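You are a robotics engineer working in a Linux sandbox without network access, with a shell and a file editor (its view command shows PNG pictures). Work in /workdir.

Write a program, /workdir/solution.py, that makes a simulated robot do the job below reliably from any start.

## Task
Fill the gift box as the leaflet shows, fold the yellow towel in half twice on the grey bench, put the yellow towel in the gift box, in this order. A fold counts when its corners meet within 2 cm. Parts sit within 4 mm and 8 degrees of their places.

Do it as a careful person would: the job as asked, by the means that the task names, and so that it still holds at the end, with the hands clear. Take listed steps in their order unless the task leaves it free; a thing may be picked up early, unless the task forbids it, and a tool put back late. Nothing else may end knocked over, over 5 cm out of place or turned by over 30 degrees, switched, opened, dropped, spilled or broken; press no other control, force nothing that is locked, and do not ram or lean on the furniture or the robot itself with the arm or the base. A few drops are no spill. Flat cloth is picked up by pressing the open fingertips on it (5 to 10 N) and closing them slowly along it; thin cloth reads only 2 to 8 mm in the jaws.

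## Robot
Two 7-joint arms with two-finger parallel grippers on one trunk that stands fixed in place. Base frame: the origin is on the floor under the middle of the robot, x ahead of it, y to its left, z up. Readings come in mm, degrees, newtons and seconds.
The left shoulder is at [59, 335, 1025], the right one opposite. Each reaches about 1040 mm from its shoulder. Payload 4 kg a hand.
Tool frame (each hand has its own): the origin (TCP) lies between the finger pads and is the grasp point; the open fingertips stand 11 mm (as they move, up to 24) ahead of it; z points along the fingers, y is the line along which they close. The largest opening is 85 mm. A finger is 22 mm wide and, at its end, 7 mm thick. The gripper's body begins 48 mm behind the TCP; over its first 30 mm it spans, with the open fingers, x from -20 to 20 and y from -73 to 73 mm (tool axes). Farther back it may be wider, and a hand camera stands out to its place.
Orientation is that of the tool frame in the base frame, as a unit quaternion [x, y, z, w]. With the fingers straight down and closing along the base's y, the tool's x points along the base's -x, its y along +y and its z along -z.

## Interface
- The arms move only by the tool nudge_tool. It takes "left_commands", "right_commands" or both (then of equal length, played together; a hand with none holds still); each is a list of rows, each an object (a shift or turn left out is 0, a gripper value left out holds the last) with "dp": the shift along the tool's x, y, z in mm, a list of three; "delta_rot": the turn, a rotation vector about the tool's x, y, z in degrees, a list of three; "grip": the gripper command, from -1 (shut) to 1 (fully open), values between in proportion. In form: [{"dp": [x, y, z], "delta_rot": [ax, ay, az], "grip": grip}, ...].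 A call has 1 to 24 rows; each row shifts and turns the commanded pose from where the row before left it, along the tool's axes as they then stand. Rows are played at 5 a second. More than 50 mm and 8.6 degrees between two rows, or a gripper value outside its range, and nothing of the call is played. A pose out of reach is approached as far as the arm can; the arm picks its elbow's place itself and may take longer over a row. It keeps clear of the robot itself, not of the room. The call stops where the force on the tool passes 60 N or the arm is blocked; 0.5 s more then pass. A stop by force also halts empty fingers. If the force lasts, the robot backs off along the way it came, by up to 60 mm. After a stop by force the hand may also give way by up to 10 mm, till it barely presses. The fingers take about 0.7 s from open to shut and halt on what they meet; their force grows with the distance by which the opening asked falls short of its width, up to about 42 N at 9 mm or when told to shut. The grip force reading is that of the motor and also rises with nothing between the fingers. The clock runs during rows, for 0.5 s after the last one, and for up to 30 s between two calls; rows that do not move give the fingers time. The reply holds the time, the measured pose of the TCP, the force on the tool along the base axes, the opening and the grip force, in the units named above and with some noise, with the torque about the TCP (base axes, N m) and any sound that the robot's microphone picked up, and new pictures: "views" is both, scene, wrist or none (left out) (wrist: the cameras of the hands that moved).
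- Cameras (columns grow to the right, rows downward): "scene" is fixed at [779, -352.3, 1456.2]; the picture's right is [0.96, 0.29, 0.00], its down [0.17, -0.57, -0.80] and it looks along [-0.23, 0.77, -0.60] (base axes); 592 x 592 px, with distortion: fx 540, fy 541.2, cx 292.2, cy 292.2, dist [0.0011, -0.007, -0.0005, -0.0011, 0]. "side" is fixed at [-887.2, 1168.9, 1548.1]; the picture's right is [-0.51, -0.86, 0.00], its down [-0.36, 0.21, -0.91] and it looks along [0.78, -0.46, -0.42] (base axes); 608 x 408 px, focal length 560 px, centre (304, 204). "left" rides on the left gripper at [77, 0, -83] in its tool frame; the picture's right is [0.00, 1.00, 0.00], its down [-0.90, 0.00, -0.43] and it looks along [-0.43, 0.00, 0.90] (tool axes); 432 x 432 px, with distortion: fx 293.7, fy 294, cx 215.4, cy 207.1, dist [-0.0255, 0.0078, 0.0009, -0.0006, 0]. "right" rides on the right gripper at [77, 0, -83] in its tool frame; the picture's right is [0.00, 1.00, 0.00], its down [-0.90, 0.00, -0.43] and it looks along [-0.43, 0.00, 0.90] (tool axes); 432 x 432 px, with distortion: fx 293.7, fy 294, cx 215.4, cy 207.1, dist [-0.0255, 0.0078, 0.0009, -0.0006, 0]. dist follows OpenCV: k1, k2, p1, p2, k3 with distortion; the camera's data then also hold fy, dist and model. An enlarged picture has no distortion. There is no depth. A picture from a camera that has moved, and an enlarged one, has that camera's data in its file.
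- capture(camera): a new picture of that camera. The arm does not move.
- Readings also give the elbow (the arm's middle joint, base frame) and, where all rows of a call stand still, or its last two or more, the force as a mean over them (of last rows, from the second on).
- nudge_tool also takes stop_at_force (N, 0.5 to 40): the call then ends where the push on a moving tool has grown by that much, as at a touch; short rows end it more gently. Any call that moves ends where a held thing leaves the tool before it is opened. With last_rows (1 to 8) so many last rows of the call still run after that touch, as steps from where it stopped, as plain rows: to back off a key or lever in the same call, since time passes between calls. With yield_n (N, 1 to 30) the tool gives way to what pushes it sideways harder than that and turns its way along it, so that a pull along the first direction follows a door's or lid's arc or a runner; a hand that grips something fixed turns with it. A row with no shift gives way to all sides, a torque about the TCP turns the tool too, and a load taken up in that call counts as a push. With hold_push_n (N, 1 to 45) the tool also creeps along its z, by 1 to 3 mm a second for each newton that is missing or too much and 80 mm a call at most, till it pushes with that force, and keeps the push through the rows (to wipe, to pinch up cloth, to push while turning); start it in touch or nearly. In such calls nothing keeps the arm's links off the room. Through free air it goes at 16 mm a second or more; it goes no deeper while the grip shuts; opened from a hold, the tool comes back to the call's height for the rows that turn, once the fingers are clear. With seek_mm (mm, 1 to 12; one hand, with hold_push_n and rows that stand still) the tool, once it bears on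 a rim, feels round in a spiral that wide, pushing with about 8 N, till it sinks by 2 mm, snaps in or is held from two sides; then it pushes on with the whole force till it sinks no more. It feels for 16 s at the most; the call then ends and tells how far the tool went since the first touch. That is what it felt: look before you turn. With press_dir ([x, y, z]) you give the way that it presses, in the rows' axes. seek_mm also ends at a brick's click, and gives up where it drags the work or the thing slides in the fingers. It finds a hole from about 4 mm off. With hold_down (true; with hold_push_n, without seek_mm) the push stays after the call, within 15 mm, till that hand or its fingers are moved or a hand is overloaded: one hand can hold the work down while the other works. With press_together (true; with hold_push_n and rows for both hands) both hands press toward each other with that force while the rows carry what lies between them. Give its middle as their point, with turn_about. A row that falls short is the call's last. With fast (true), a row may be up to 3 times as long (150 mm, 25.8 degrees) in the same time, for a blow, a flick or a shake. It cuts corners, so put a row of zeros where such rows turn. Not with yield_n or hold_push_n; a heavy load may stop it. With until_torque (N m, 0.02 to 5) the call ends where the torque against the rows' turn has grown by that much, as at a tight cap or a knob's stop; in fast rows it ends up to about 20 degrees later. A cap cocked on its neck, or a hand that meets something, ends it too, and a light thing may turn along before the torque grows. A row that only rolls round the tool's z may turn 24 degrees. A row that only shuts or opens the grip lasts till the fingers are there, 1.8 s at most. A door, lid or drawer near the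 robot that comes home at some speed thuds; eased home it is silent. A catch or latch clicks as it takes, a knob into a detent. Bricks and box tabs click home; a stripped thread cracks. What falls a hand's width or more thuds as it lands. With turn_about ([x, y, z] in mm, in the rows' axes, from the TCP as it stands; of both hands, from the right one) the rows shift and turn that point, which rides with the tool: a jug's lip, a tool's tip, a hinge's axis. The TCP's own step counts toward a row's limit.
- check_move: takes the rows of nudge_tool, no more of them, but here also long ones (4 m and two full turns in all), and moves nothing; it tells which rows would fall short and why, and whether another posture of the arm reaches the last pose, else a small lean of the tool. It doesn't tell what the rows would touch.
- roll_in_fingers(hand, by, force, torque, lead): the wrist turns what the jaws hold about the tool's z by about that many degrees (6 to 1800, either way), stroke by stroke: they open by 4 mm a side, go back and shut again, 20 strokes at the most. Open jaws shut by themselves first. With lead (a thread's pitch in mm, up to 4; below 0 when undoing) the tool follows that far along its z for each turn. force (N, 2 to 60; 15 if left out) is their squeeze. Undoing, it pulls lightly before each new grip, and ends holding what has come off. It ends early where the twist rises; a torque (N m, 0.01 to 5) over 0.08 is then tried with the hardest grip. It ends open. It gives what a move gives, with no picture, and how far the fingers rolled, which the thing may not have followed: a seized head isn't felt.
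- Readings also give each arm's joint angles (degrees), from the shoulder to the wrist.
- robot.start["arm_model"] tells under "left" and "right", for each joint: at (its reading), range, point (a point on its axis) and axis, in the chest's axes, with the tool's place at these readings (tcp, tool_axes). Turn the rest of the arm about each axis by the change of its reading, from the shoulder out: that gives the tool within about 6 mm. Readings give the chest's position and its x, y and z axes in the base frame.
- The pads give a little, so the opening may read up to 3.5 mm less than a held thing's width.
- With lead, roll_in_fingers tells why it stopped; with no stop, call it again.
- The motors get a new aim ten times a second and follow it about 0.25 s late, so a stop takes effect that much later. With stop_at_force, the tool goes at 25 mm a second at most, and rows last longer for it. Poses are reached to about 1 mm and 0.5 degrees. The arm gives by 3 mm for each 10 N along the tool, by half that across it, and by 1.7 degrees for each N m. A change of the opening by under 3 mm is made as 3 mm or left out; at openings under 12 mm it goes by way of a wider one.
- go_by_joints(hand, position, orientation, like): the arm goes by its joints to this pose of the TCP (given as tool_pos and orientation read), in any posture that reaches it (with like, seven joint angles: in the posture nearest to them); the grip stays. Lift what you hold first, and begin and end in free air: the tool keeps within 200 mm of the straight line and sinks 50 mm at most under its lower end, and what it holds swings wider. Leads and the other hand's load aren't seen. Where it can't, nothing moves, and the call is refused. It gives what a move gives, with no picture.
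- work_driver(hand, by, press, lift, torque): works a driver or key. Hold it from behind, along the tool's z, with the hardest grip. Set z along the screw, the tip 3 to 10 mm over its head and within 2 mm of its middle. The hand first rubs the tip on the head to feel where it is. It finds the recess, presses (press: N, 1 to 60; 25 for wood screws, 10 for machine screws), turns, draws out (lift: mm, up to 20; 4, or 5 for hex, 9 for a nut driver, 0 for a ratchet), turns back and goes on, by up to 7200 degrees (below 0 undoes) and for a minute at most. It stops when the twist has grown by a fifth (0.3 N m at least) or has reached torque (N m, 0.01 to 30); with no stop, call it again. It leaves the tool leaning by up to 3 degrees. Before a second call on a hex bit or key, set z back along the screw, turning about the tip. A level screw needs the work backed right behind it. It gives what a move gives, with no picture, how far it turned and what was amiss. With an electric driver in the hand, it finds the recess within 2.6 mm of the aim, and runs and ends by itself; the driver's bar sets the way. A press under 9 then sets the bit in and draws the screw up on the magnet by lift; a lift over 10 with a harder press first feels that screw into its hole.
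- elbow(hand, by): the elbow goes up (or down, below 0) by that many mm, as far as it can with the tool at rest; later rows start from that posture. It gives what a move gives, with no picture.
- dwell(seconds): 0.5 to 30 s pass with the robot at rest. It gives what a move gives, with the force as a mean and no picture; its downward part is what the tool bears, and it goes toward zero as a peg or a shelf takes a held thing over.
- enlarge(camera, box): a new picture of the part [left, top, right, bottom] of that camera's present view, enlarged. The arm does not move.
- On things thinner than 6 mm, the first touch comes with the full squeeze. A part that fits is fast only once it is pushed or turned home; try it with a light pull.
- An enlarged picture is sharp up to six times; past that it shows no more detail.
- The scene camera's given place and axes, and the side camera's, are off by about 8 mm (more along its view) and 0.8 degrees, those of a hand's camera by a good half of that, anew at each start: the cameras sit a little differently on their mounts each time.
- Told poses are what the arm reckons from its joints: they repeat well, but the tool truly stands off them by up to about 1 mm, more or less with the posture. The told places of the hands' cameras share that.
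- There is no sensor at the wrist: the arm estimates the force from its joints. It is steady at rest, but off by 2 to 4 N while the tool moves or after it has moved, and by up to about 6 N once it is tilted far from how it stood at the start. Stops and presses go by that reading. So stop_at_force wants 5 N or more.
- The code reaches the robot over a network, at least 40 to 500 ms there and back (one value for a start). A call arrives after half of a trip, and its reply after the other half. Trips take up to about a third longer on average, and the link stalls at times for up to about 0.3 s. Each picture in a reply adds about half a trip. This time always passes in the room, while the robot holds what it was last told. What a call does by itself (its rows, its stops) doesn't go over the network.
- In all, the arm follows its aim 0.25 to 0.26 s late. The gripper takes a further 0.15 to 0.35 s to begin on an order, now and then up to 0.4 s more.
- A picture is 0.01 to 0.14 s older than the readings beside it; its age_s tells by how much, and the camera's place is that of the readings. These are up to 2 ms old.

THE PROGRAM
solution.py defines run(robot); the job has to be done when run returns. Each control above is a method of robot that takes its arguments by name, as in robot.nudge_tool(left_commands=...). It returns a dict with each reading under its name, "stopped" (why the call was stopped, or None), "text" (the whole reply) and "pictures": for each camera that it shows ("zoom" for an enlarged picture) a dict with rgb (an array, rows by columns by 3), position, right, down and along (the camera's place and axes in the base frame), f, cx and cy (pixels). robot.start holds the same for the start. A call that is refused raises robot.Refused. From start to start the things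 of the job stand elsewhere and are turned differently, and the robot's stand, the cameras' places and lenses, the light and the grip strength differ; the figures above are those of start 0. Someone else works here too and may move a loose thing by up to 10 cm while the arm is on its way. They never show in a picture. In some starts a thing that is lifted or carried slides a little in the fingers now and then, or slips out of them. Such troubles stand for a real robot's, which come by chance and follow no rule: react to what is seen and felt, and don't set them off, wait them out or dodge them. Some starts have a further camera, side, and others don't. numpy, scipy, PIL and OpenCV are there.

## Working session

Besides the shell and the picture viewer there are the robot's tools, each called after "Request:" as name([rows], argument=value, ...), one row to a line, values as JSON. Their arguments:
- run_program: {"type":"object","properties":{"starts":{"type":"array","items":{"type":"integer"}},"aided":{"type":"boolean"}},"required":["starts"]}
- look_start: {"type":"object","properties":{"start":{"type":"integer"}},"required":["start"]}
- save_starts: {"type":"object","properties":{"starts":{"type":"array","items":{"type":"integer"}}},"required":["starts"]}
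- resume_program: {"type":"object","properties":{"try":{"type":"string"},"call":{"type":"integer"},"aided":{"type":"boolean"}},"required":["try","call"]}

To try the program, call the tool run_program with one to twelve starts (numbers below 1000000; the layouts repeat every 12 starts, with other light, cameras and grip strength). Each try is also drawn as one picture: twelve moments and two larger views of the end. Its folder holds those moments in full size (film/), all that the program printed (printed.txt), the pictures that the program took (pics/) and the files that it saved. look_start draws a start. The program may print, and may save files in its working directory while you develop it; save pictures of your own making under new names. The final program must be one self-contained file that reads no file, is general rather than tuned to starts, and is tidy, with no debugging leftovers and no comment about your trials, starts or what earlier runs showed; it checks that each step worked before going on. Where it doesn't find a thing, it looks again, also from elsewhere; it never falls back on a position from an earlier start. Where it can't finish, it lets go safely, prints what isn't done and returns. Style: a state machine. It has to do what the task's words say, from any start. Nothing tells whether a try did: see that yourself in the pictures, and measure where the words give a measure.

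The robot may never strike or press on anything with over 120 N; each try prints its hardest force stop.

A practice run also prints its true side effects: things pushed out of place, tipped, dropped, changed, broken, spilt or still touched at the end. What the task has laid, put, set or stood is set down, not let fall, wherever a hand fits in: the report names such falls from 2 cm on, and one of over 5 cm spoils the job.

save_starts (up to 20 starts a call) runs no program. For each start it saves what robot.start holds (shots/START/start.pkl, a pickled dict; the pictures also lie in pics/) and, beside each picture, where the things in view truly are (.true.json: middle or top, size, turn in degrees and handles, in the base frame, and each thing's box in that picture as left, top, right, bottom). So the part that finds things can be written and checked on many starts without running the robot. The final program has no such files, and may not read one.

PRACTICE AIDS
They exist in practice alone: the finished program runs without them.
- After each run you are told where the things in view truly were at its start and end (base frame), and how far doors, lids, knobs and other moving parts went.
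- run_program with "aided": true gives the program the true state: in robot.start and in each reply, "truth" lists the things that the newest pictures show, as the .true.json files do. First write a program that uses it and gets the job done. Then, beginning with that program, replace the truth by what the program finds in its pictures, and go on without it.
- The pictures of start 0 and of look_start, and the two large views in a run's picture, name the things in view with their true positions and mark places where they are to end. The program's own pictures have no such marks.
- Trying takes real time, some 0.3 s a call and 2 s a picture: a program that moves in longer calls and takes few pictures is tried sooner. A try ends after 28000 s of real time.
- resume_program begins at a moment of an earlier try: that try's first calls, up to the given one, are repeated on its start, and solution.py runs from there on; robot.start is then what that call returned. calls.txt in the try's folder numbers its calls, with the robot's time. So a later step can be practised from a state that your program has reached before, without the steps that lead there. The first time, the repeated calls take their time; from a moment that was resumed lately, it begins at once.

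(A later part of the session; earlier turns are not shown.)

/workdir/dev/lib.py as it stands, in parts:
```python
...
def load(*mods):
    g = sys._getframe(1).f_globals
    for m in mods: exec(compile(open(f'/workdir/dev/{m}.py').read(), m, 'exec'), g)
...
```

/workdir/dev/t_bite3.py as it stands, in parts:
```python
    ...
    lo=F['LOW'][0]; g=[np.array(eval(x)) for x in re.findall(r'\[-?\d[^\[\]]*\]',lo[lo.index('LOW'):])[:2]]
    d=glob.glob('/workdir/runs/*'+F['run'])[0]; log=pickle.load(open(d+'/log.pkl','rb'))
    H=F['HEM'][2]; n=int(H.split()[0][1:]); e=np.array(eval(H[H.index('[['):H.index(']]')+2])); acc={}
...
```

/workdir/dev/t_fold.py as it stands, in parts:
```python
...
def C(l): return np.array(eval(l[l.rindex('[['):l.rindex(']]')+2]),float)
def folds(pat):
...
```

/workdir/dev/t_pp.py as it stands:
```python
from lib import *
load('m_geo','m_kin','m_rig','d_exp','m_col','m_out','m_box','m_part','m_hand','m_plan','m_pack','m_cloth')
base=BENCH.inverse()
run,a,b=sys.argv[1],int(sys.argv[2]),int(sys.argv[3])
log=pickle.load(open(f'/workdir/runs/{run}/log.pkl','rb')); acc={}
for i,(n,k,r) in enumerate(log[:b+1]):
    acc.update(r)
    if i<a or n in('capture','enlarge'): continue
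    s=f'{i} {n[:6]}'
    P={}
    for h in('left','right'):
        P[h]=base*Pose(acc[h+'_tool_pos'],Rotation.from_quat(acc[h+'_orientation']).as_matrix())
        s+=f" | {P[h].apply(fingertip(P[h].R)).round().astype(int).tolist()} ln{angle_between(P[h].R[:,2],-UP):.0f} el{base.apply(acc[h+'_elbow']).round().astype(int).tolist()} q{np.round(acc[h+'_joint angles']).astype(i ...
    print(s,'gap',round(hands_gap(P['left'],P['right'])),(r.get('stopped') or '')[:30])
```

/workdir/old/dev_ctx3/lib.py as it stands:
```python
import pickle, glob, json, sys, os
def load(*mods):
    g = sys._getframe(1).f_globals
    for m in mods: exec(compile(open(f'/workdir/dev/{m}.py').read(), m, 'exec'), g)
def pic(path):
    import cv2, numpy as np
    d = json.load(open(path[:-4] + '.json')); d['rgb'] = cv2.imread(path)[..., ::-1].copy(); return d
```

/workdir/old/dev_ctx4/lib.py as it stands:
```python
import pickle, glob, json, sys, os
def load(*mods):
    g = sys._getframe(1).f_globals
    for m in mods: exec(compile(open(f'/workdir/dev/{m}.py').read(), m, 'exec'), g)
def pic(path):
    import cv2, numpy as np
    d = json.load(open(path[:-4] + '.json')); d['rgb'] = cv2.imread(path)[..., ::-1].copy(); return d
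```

```bash
cd /workdir/dev; python3 t_pp.py 049_start113 333 356 | sed 's/| \[[^|]*gap/gap/'; grep -E "^\[(33[0-9]|34[89]|35[0-9]|36[0-9]|37[0-9]) " /workdir/runs/049_start113/log.txt | grep -E "STATE|TAKE|PART|TROUBLE" | cut -c1-150; cat m_kin.py | sed -n '60,112p'
```

```text
335 nudge_ | [-259,181,89] ln15 el[-441,-79,586] q[-101,45,-70,120,-111,-47,122] F2 gap 60 
336 dwell | [-259,181,89] ln15 el[-441,-79,587] q[-101,45,-70,120,-111,-47,122] F2 gap 60 
338 nudge_ | [-259,182,46] ln15 el[-443,-50,568] q[-97,48,-64,123,-102,-42,114] F4 gap 60 
339 nudge_ | [-259,182,46] ln15 el[-443,-50,568] q[-97,48,-64,123,-102,-42,114] F4 gap 60 
340 nudge_ | [-259,181,142] ln15 el[-435,-112,605] q[-106,41,-78,116,-121,-53,130] F2 gap 60 
341 nudge_ | [-259,172,205] ln15 el[-426,-149,623] q[-112,37,-88,111,-130,-60,137] F1 gap 60 
342 go_by_ | [-224,278,263] ln28 el[-290,-93,668] q[-77,25,-57,98,-129,-60,137] F2 gap 60 
343 go_by_ | [-161,311,304] ln37 el[-197,-93,681] q[-45,20,-29,93,-130,-61,138] F2 gap 60 
344 go_by_ | [-86,327,466] ln53 el[-157,-169,699] q[-13,10,-2,85,-129,-61,137] F3 gap 60 
345 go_by_ | [-71,324,466] ln53 el[-155,-169,699] q[-12,10,-2,84,-129,-61,137] F4 gap 60 
346 go_by_ | [52,408,606] ln81 el[-153,-172,699] q[-9,10,1,85,-100,-31,96] F4 gap 60 
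347 go_by_ | [-102,449,607] ln81 el[-168,-165,699] q[-23,10,1,85,-99,-30,96] F3 gap 60 
348 nudge_ | [-99,284,608] ln81 el[-230,-293,700] q[-16,-10,-6,105,-99,-43,93] F3 gap 60 
349 nudge_ | [-100,284,522] ln81 el[-219,-275,703] q[-17,-7,-7,119,-81,-44,68] F3 gap 60 
350 nudge_ | [-100,283,435] ln81 el[-193,-228,706] q[-16,1,-7,131,-64,-51,44] F6 gap 60 
351 nudge_ | [-102,282,348] ln81 el[-146,-144,693] q[-15,14,-7,140,-52,-65,22] F7 gap 60 
352 nudge_ | [-103,281,262] ln81 el[-95,-24,637] q[-19,34,-13,145,-47,-85,7] F5 gap 60 
353 nudge_ | [-103,280,174] ln81 el[-106,113,506] q[-30,59,-28,145,-43,-111,5] F5 gap 60 
354 nudge_ | [-104,279,87] ln81 el[33,95,421] q[-10,71,-1,140,-46,-104,-21] F5 gap 60 
355 nudge_ | [-104,278,24] ln81 el[77,85,344] q[-4,82,5,134,-48,-101,-29] F5 gap 60 stopped in row 18 (left hand):
356 nudge_ | [-105,278,24] ln81 el[77,85,345] q[-4,82,5,134,-48,-101,-29] F5 gap 60 
[330 450.0] STATE choose
[330 450.0] STATE take
[334 455.7] TAKE black cost 1.3 tilt 15 down 32 open 41 edges 0.44 [0.7, -0.2, 0.0] err[-0.3,0.8,0.0] tilt 0.0/0
[357 520.1] STATE choose
[378 553.3] PART black 148.8 [-126.0, 281.3, 9.5] [16.8, -98.6, -0.0] err[-0.9,1.4,-0.5] tilt 90.0/90
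[378 553.3] STATE choose
[378 553.3] STATE take
        return np.vstack(found), np.tile(elbow, (4, 1)), np.tile(np.degrees(self.SWIVELS), 4)

    def slack(self, q):
        return np.minimum(q - self.low, self.high - q).min(axis=-1)

    def strain(self, q, swivel):
        """Low for postures with the elbow up, the wrist bent the usual way and the joints far from their ends."""
        return (np.abs(swivel) * 0.5 + 0.15 * np.abs(q[:, 2]) + 0.1 * np.abs(q[:, 4]) + 0.05 * np.abs(q[:, 6])
                + 3 * np.maximum(0, 18 - self.slack(q)) + np.maximum(0, np.abs(q[:, 2]) - 85) + 0.7 * (q[:, 5] < 0) * np.abs(q[:, 4]))

    def follow(self, poses, near=None, bound=False):
        """The best unbroken run of postures through the poses, as (strain, joint angles); None if there is none.

        It begins preferably near the given joint angles or, if `bound`, right at them."""
        cost = runs = None
        for pose in poses:
            q, elbow, swivel = self.postures(pose)
            ok = (self.slack(q) > 2) & (elbow[:, 2] > self.shoulder[2] - 60) & (np.abs(q[:, 4]) < 120)
            if not ok.any():
                return None
            q, own = q[ok], self.strain(q[ok], swivel[ok]) / len(poses)
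            if runs is None:
                jump = 0.0 if near is None else np.abs(q - near).max(axis=1)
                cost = own + np.where(bound & (jump > 35), np.inf, 0.3 * jump)
                runs = q[:, None]
                continue
            jump = np.abs(q[:, None] - runs[None, :, -1]).max(axis=2)
            total = cost[None] + np.where(jump < 50, 0.1 * jump, np.inf)
            best = total.argmin(axis=1)
            cost = total.min(axis=1) + own
            runs = np.concatenate([runs[best], q[:, None]], axis=1)
        return (float(cost.min()), runs[cost.argmin()]) if np.isfinite(cost.min()) else None

    def tool(self, q):
        """The tool's pose at these joint angles."""
        R, p = self.facing, self.shoulder
        for i, a in enumerate(np.radians(np.asarray(q) * self.sign)):
            R = R @ turns_about(1 if i % 2 else 2, a)
            if i % 2:
                p = p + R[:, 2] * (self.upper, self.fore, self.hand)[i // 2]
        return Pose(p, R * [-1, -1, 1])

    def stations(self, start, end, height):
        """Postures on a way round from one to another: the arm rises, turns its wrist up there, and comes down again."""
        bearing = azimuth(self.facing.T @ (self.tool(start).p + self.tool(end).p - 2 * self.shoulder))
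        raised, lifters = [self.sign[0] * bearing, 10.0, 0.0, 85.0], np.eye(7)[1::2]
        posts = np.array([start, [*raised, *start[4:]], [*raised, *end[4:]], end])
        for a, b in zip(posts, posts[1:]):
            for q in np.linspace(a, b, math.ceil(np.abs(b - a).max() / 50) + 1)[1:]:
                for _ in range(25):
                    if self.tool(q).p[2] < height:
                        q = q + 3 * unit([self.tool(q + step).p[2] - self.tool(q).p[2] for step in lifters]) @ lifters
                yield np.clip(q, self.low + 5, self.high - 5)
```

```bash
cd /workdir/dev; python3 t_pp.py 049_start113 300 335 | sed 's/| \[[^|]*gap.*//' | grep -v dwell | cut -c1-120; grep -c REFUSED /workdir/runs/04[79]*/log.txt | sed 's/.*runs.//;s/.log.txt//' | tr '\n' ' '; python3 - <<'E'
import pickle
log=pickle.load(open('/workdir/runs/049_start113/log.pkl','rb'))
print([j['range'] for j in log[0][2]['arm_model']['left']['joints']] if 'joints' in log[0][2]['arm_model']['left'] else log[0][2]['arm_model']['left'])
print([(i,[round(a) for a in k['like']]) for i,(n,k,r) in enumerate(log) if n=='go_by_joints' and 290<i<350])
E
```

```text
303 nudge_ | [-324,57,271] ln20 el[-190,-281,703] q[-54,-7,29,118,-16,58,-114] F2 
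307 nudge_ | [-155,68,235] ln14 el[-216,-276,703] q[-21,-7,12,124,8,50,-22] F3 
308 nudge_ | [-8,89,106] ln15 el[-95,-105,674] q[-7,23,-3,118,25,42,74] F2 
312 nudge_ | [-7,89,28] ln15 el[-41,-62,638] q[-3,33,2,122,32,28,66] F2 
315 nudge_ | [-7,89,2] ln15 el[-20,-49,622] q[-1,37,4,123,34,23,63] F2 
316 nudge_ | [-7,89,2] ln15 el[-20,-49,622] q[-1,37,4,123,34,23,63] F2 
317 nudge_ | [-7,88,107] ln15 el[-97,-106,674] q[-7,22,-4,119,26,41,73] F2 
318 nudge_ | [455,120,149] ln75 el[-64,153,392] q[-26,76,-64,110,-4,-56,65] F4 
322 nudge_ | [455,118,92] ln75 el[-56,162,334] q[-25,84,-61,109,4,-58,65] F5 
325 nudge_ | [455,118,83] ln75 el[-53,161,330] q[-25,85,-61,108,4,-59,64] F5 
326 nudge_ | [455,119,59] ln75 el[-53,162,305] q[-25,88,-59,107,8,-59,64] F5 
327 nudge_ | [455,119,58] ln75 el[-52,163,305] q[-25,88,-59,107,8,-59,64] F5 
328 nudge_ | [455,119,149] ln75 el[-64,153,390] q[-26,76,-64,111,-4,-56,65] F2 
331 nudge_ | [-260,184,143] ln15 el[-439,-109,601] q[-106,42,-79,116,-121,-53,131] F1 
335 nudge_ | [-259,181,89] ln15 el[-441,-79,586] q[-101,45,-70,120,-111,-47,122] F2 
047_start72:0 047_start73:0 047_start78:0 047_start80:0 047_start81:0 047_start82:0 049_start108:0 049_start109:0 049_start110:3 049_start111:0 049_start112:0 049_start113:26 049_start114:0 049_start115:0 049_start116:0 049_start117:0 049_start118:0 049_start119:0 {'at': [-64.1, 5.37, 8.94, 95.02, -0.81, 79.63, -106.94], 'range': [[-175.0, 175.0], [-126.0, 126.0], [-175.0, 175.0], [2.0, 145.0], [-175.0, 175.0], [-117.0, 117.0], [-175.0, 175.0]], 'point': [[60.0, 330.0, -128.4], [55.2, 332.3, 0.0], [58.0, 352.8, 209.5], [72.7, 368.7, 418.8], [138.3, 563.1, 381.4], [168.7, 662.8, 362.4], [168.8, 662.9, 194.9]], 'axis': [[0.0, 0.0, -1.0], [-0.8995, 0.4368, 0.0], [0.0409, 0.0842, 0.9956], [-0.9562, 0.2924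, 0.0145], [0.2852, 0.9415, -0.1793], [-0.957, 0.29, 0.0007], [-0.0004, 0.0009, -1.0]], 'slides': [False, False, False, False, False, False, False], 'tcp': [168.7, 663.0, 52.9], 'tool_axes': [[-1.0, -0.0014, 0.0004], [-0.0014, 1.0, 0.0009], [-0.0004, 0.0009, -1.0]]}
[(342, [-79, 23, -59, 99, -130, -60, 137]), (343, [-45, 19, -29, 94, -130, -60, 137]), (344, [-12, 10, 0, 85, -130, -60, 137]), (345, [-10, 10, 0, 85, -129, -61, 137]), (346, [-10, 10, 0, 85, -100, -31, 97]), (347, [-24, 10, 0, 85, -100, -31, 96])]
```

```bash
cd /workdir/dev; cat > t_fold6.py <<'E'
from t_fold import *
import pickle
I=lambda x:str(np.round(x).astype(int).tolist()).replace(' ','')
for F in folds(sys.argv[1]):
    t=C(F['TOOK'][0]); up=list(np.argsort(t[:,1])[:2]); up.sort(key=lambda i:t[i,0]); low=[{0:1,1:0,2:3,3:2}[i] for i in up]
    log=pickle.load(open(glob.glob('/workdir/runs/*'+F['run'])[0]+'/log.pkl','rb')); c=int(F['LOW'][0].split()[0][1:]); r=log[c][2]
    s=F['run'][-10:]+f" w{r['left_width']},{r['right_width']}"
    for l in F['HEM'][-4:]:
        e=l[l.index('[['):]; e=np.array(eval(e[:e.index(']]')+2])); s+=f" y{I(C(l)[low,1])} e{I(e[:,1]-C(l)[low,1])}"
    lo=C(F['LOW'][0]); g=C(F['GAP1'][0])
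    print(s,'| low',I(lo[low,1]),'end',I(g[low,1]),'ex',I(e[:,0]-g[low,0]),'z',I(lo[up,2]),'gap',I((g[up]-g[low])[:,1]))
E
python3 t_fold6.py '04[789]*'
```

```text
47_start72 w4.4,4.0 y[59,49] e[-7,-6] y[59,49] e[-5,-5] y[59,49] e[-5,-2] y[59,49] e[-5,-1] | low [54,49] end [52,49] ex [0,3] z [25,23] gap [-4,-8]
47_start73 w2.4,4.1 y[49,63] e[-4,-4] y[49,63] e[-2,-2] y[49,63] e[-2,0] y[49,63] e[-2,0] | low [49,63] end [49,63] ex [-1,5] z [46,21] gap [3,-16]
47_start78 w4.1,4.1 y[48,47] e[-5,-4] y[49,47] e[-6,-5] y[48,47] e[-4,-1] y[48,47] e[-4,-1] | low [47,45] end [46,44] ex [1,3] z [24,24] gap [1,-12]
47_start80 w4.0,3.3 y[62,37] e[-5,-1] y[61,37] e[-3,0] y[61,37] e[-2,0] y[61,37] e[-3,0] | low [56,37] end [54,37] ex [-3,2] z [41,30] gap [3,4]
47_start81 w4.1,4.1 y[46,51] e[-4,-4] y[46,51] e[-3,-2] y[46,51] e[-2,0] y[46,51] e[-2,1] | low [46,51] end [46,51] ex [1,3] z [24,24] gap [3,-8]
47_start82 w4.1,4.1 y[47,51] e[-3,-1] y[47,51] e[-2,0] y[47,51] e[-2,-1] y[47,51] e[-2,0] | low [47,51] end [47,51] ex [0,2] z [25,24] gap [4,-7]
48_start88 w4.9,2.3 y[78,57] e[-5,-8] y[78,57] e[-5,-8] y[78,57] e[-5,0] y[66,56] e[-4,-10] | low [37,42] end [34,39] ex [-4,-2] z [26,13] gap [30,12]
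48_start88 w4.3,3.6 y[66,53] e[-2,-4] y[66,53] e[-2,0] y[66,53] e[-2,-2] y[59,54] e[-2,-10] | low [31,46] end [30,46] ex [-7,-5] z [26,29] gap [31,10]
48_start89 w4.1,4.1 y[49,47] e[-9,-7] y[49,47] e[-6,-6] y[49,47] e[-5,-1] y[49,47] e[-5,-1] | low [44,46] end [43,46] ex [0,2] z [27,25] gap [2,-2]
48_start91 w4.0,3.5 y[45,50] e[-4,-1] y[45,50] e[-2,-1] y[45,50] e[-2,-1] y[45,50] e[-2,-1] | low [42,50] end [42,50] ex [0,3] z [24,22] gap [0,-6]
9_start108 w3.1,4.0 y[49,63] e[-4,-4] y[47,65] e[-3,-4] y[47,65] e[-3,-2] y[39,66] e[-3,-2] | low [17,66] end [17,66] ex [-8,-1] z [42,20] gap [8,3]
9_start109 w3.2,4.0 y[32,51] e[1,-1] y[32,51] e[0,-2] y[32,51] e[0,0] y[32,51] e[0,0] | low [31,51] end [31,51] ex [3,5] z [35,27] gap [-2,-4]
9_start110 w4.0,2.3 y[51,37] e[-8,-8] y[51,37] e[-4,-5] y[51,37] e[-4,0] y[51,37] e[-3,0] | low [51,37] end [50,37] ex [0,4] z [24,40] gap [-3,-10]
9_start111 w4.0,4.3 y[53,52] e[-5,-4] y[53,52] e[-4,-5] y[53,52] e[-3,0] y[48,53] e[-2,-1] | low [36,52] end [34,52] ex [-4,0] z [25,15] gap [4,2]
9_start112 w4.0,2.9 y[53,49] e[-6,-2] y[53,49] e[-4,0] y[53,49] e[-4,-1] y[53,49] e[-4,-1] | low [52,49] end [51,49] ex [-1,3] z [24,16] gap [-3,-5]
9_start113 w3.9,3.9 y[45,49] e[-1,2] y[45,49] e[-1,1] y[45,49] e[0,-1] y[45,49] e[0,0] | low [43,49] end [43,49] ex [0,5] z [24,21] gap [-6,-4]
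9_start115 w4.1,4.1 y[49,56] e[-4,-4] y[49,56] e[-3,-4] y[49,56] e[-3,0] y[47,56] e[-2,0] | low [39,56] end [39,56] ex [-2,0] z [22,23] gap [5,4]
9_start116 w6.0,4.1 y[58,51] e[-1,-4] y[58,51] e[-2,-4] y[58,51] e[-2,0] y[57,51] e[-2,0] | low [56,50] end [56,50] ex [-1,3] z [28,26] gap [-12,-13]
9_start117 w4.3,4.0 y[44,45] e[-6,-6] y[44,45] e[-5,-4] y[44,45] e[-4,-1] y[42,45] e[-3,0] | low [34,44] end [32,44] ex [-2,1] z [25,23] gap [1,-1]
9_start118 w4.1,4.1 y[50,56] e[-5,-2] y[50,56] e[-3,-2] y[50,56] e[-2,0] y[49,56] e[-2,-1] | low [42,56] end [41,56] ex [-3,0] z [23,21] gap [4,1]
9_start119 w4.0,4.0 y[45,52] e[-4,-1] y[45,52] e[-3,1] y[45,52] e[-2,-1] y[44,52] e[-2,-1] | low [37,51] end [37,51] ex [-2,1] z [24,23] gap [2,0]
```

```bash
cd /workdir/dev; python3 t_fold5.py '04[4-9]*' | sed 's/stack.*grasp/grasp/'
```

```text
44_start62 w 9.2 grasp [-15,-73,29] before [[-65,-97,35],[-77,-90,29],[-68,-94,47],[-55,-82,53]] after [[-69,-104,5],[-79,-91,7],[-71,-101,12],[-61,-95,21]]
44_start65 w 8.8 grasp [-15,-71,29] before [[-57,-102,30],[-72,-89,38],[-72,-89,48],[-57,-83,58]] after [[-66,-106,3],[-75,-95,8],[-76,-97,15],[-62,-99,22]]
47_start72 w 9.6 grasp [-16,-75,31] before [[-56,-109,31],[-64,-105,42],[-72,-98,53],[-56,-80,61]] after [[-65,-119,3],[-72,-112,8],[-76,-110,18],[-58,-110,23]]
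47_start73 w 9.2 grasp [-14,-72,28] before [[-51,-99,35],[-65,-92,40],[-68,-90,51],[-53,-75,55]] after [[-60,-104,3],[-72,-99,10],[-73,-101,16],[-59,-95,26]]
47_start78 w 9.2 grasp [-14,-72,28] before [[-43,-109,18],[-63,-91,32],[-64,-95,49],[-52,-81,49]] after [[-54,-112,3],[-65,-95,6],[-69,-103,17],[-57,-93,26]]
47_start80 w 9.7 grasp [-15,-71,29] before [[-59,-89,34],[-67,-84,34],[-69,-84,41],[-52,-77,61]] after [[-67,-93,7],[-74,-84,8],[-76,-88,13],[-61,-96,22]]
47_start81 w 8.8 grasp [-17,-73,29] before [[-63,-100,35],[-73,-94,37],[-76,-92,48],[-60,-76,61]] after [[-67,-107,3],[-76,-101,7],[-79,-101,14],[-65,-101,28]]
47_start82 w 9.6 grasp [-19,-75,29] before [[-66,-103,38],[-72,-97,40],[-75,-94,52],[-60,-79,63]] after [[-72,-110,3],[-78,-102,8],[-80,-104,14],[-63,-106,27]]
48_start89 w 9.7 grasp [-14,-72,28] before [[-48,-103,30],[-66,-88,37],[-69,-88,47],[-54,-80,57]] after [[-56,-111,4],[-69,-95,8],[-73,-98,16],[-59,-99,23]]
48_start91 w 8.8 grasp [-14,-74,30] before [[-53,-108,32],[-65,-101,37],[-69,-96,51],[-52,-82,64]] after [[-60,-118,4],[-70,-107,9],[-71,-107,19],[-56,-110,25]]
9_start108 w 8.4 grasp [-17,-75,30] before [[-63,-102,41],[-77,-85,37],[-58,-82,52],[-46,-84,61]] after [[-67,-112,3],[-80,-95,15],[-60,-103,17],[-54,-105,23]]
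9_start109 w 9.2 grasp [-16,-71,29] before [[-51,-98,39],[-58,-93,47],[-67,-86,53],[-50,-74,65]] after [[-57,-107,4],[-61,-107,12],[-69,-102,16],[-55,-103,25]]
9_start110 w 9.2 grasp [-14,-73,30] before [[-53,-101,28],[-69,-98,38],[-68,-97,49],[-50,-72,63]] after [[-60,-111,3],[-71,-105,6],[-72,-107,16],[-57,-98,27]]
9_start111 w 8.9 grasp [-14,-75,30] before [[-57,-105,40],[-69,-94,37],[-68,-82,52],[-53,-79,65]] after [[-63,-114,2],[-76,-99,6],[-72,-100,14],[-59,-108,24]]
9_start112 w 8.8 grasp [-18,-72,30] before [[-57,-103,27],[-74,-95,38],[-75,-88,52],[-56,-80,63]] after [[-64,-111,3],[-78,-99,6],[-76,-102,19],[-61,-104,24]]
9_start113 w 9.8 grasp [-15,-73,29] before [[-61,-99,32],[-71,-95,40],[-71,-92,52],[-52,-78,67]] after [[-69,-103,3],[-75,-101,8],[-74,-104,15],[-61,-103,27]]
9_start116 w 8.9 grasp [-15,-73,28] before [[-62,-93,25],[-66,-95,48],[-68,-93,58],[-51,-73,59]] after [[-68,-95,3],[-72,-105,7],[-72,-107,15],[-59,-94,26]]
9_start117 w 9.5 grasp [-16,-74,30] before [[-48,-91,38],[-58,-85,41],[-68,-82,52],[-51,-76,64]] after [[-53,-100,3],[-61,-93,8],[-70,-97,12],[-56,-101,26]]
9_start119 w 9.2 grasp [-15,-74,30] before [[-60,-96,35],[-71,-91,34],[-72,-91,46],[-58,-80,63]] after [[-63,-103,3],[-74,-96,7],[-76,-101,15],[-62,-107,26]]
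```

```bash
cd /workdir/dev; ./lo 049_start115 470 500 200; python3 - <<'E'
from t_fold import *
import pickle
for F in folds('04[4-9]*'):
    if 'GAP2' not in F: continue
    log=pickle.load(open(glob.glob('/workdir/runs/*'+F['run'])[0]+'/log.pkl','rb')); c=int(F['LOW'][1].split()[0][1:]); r=log[c][2]; q=log[c-1][2]
    t=C(F['near']); up=list(np.argsort(t[:,1])[:2]); up.sort(key=lambda i:t[i,0]); low=[{0:1,1:0,2:3,3:2}[i] for i in up]; UL,UR=up; LL,LR=low
    e,lo,g=C(F['EDGES'][0]),C(F['LOW'][1]),C(F['GAP2'][0])
    print(F['run'][-10:],'L',q['left_width'],r['left_width'],'R',q['right_width'],r['right_width'],'LLmv',lo[LL,0]-e[LL,0],g[LL,0]-lo[LL,0],'flap',(g[LR,0]-lo[LR,0])-(g[LL,0]-lo[LL,0]),'LR-UL',g[LR,0]-g[UL,0],'LR-LL',g[LR,0]-g[LL,0],'UR-LR',g[UR,0]-g[LR,0],'gap1x',e[UL,0]-e[LL,0],e[UR,0]-e[LR,0])
E
```

```text
[472 793.2] OBLONG [-110.5,31,0] 3.2 [145.7,216.1] [149.2,220.8] 0.949
[480 806.2] OBLONG [73.2,-39.6,0] 1.3 [145.3,222.4] [150.8,228.8] 0.931
[483 810.6] OBLONG [70,-38.7,0] -0.5 [148.5,223.6] [153.3,233.5] 0.906
[487 821.4] PINCH left w 10.7 [144,72,15] lean 0.3 c3[-64,-80,-8] 60
[491 831.5] TIPS (-56,109 f2.1 d344 c3[23,11,53]) (-19,95 f1.4 d310 c3[-14,25,53])
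[493 833.9] TROUBLE take_ends the towel is not in view
44_start62 L 8.8 8.0 R 6.4 4.0 LLmv -3.0 0.0 flap -27.0 LR-UL 22.0 LR-LL 13.0 UR-LR -13.0 gap1x -9.0 -14.0
44_start64 L 7.7 6.7 R 7.2 6.1 LLmv -4.0 -1.0 flap -43.0 LR-UL 8.0 LR-LL 8.0 UR-LR -17.0 gap1x 0.0 -8.0
44_start65 L 6.8 6.4 R 6.8 6.4 LLmv -7.0 -2.0 flap -38.0 LR-UL 15.0 LR-LL 8.0 UR-LR -14.0 gap1x -7.0 -10.0
47_start72 L 7.5 7.5 R 7.2 5.2 LLmv -14.0 -6.0 flap -38.0 LR-UL 14.0 LR-LL 11.0 UR-LR -17.0 gap1x -5.0 -10.0
47_start73 L 7.1 6.8 R 6.1 6.1 LLmv -12.0 -1.0 flap -37.0 LR-UL 12.0 LR-LL 3.0 UR-LR -13.0 gap1x -10.0 -12.0
47_start78 L 7.6 7.3 R 6.5 5.9 LLmv -11.0 -3.0 flap -36.0 LR-UL 14.0 LR-LL 9.0 UR-LR -14.0 gap1x -5.0 -12.0
47_start80 L 7.7 7.3 R 7.3 6.4 LLmv -14.0 -5.0 flap -42.0 LR-UL 9.0 LR-LL 4.0 UR-LR -14.0 gap1x -5.0 -10.0
47_start81 L 6.8 6.8 R 6.5 6.0 LLmv -6.0 -3.0 flap -34.0 LR-UL 10.0 LR-LL 5.0 UR-LR -12.0 gap1x -7.0 -10.0
47_start82 L 7.7 6.7 R 7.2 6.5 LLmv -10.0 -5.0 flap -39.0 LR-UL 12.0 LR-LL 5.0 UR-LR -15.0 gap1x -6.0 -9.0
48_start89 L 7.1 7.1 R 7.1 6.4 LLmv -13.0 -1.0 flap -38.0 LR-UL 10.0 LR-LL 5.0 UR-LR -13.0 gap1x -5.0 -11.0
48_start91 L 8.8 8.8 R 6.5 6.0 LLmv -10.0 -6.0 flap -36.0 LR-UL 13.0 LR-LL 6.0 UR-LR -15.0 gap1x -6.0 -9.0
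9_start108 L 7.2 6.8 R 4.8 4.3 LLmv -1.0 1.0 flap -19.0 LR-UL 27.0 LR-LL 13.0 UR-LR -10.0 gap1x -14.0 -15.0
9_start109 L 6.8 6.4 R 6.8 6.4 LLmv -6.0 0.0 flap -41.0 LR-UL 5.0 LR-LL 2.0 UR-LR -13.0 gap1x -4.0 -9.0
9_start110 L 10.8 10.8 R 8.5 5.9 LLmv -14.0 -2.0 flap -37.0 LR-UL 17.0 LR-LL 11.0 UR-LR -18.0 gap1x -5.0 -10.0
9_start111 L 7.3 6.9 R 7.6 6.9 LLmv -5.0 -1.0 flap -35.0 LR-UL 13.0 LR-LL 2.0 UR-LR -11.0 gap1x -11.0 -12.0
9_start112 L 8.8 8.5 R 7.2 6.4 LLmv -13.0 -13.0 flap -39.0 LR-UL 15.0 LR-LL 8.0 UR-LR -15.0 gap1x -7.0 -10.0
9_start113 L 7.4 7.0 R 7.0 6.6 LLmv -10.0 -7.0 flap -36.0 LR-UL 14.0 LR-LL 7.0 UR-LR -13.0 gap1x -6.0 -9.0
9_start115 L 6.7 6.3 R 7.8 6.7 LLmv -6.0 -8.0 flap -39.0 LR-UL 12.0 LR-LL 5.0 UR-LR -13.0 gap1x -7.0 -13.0
9_start116 L 6.7 6.7 R 6.7 4.8 LLmv -13.0 -2.0 flap -31.0 LR-UL 17.0 LR-LL 15.0 UR-LR -15.0 gap1x -1.0 -13.0
9_start117 L 7.6 7.2 R 7.9 6.8 LLmv -3.0 -2.0 flap -37.0 LR-UL 4.0 LR-LL -3.0 UR-LR -15.0 gap1x -8.0 -12.0
9_start118 L 7.1 6.8 R 6.8 4.1 LLmv -1.0 0.0 flap -17.0 LR-UL 26.0 LR-LL 16.0 UR-LR -19.0 gap1x -9.0 -13.0
9_start119 L 6.4 6.4 R 6.8 6.0 LLmv -5.0 -5.0 flap -38.0 LR-UL 14.0 LR-LL 5.0 UR-LR -15.0 gap1x -8.0 -12.0
```

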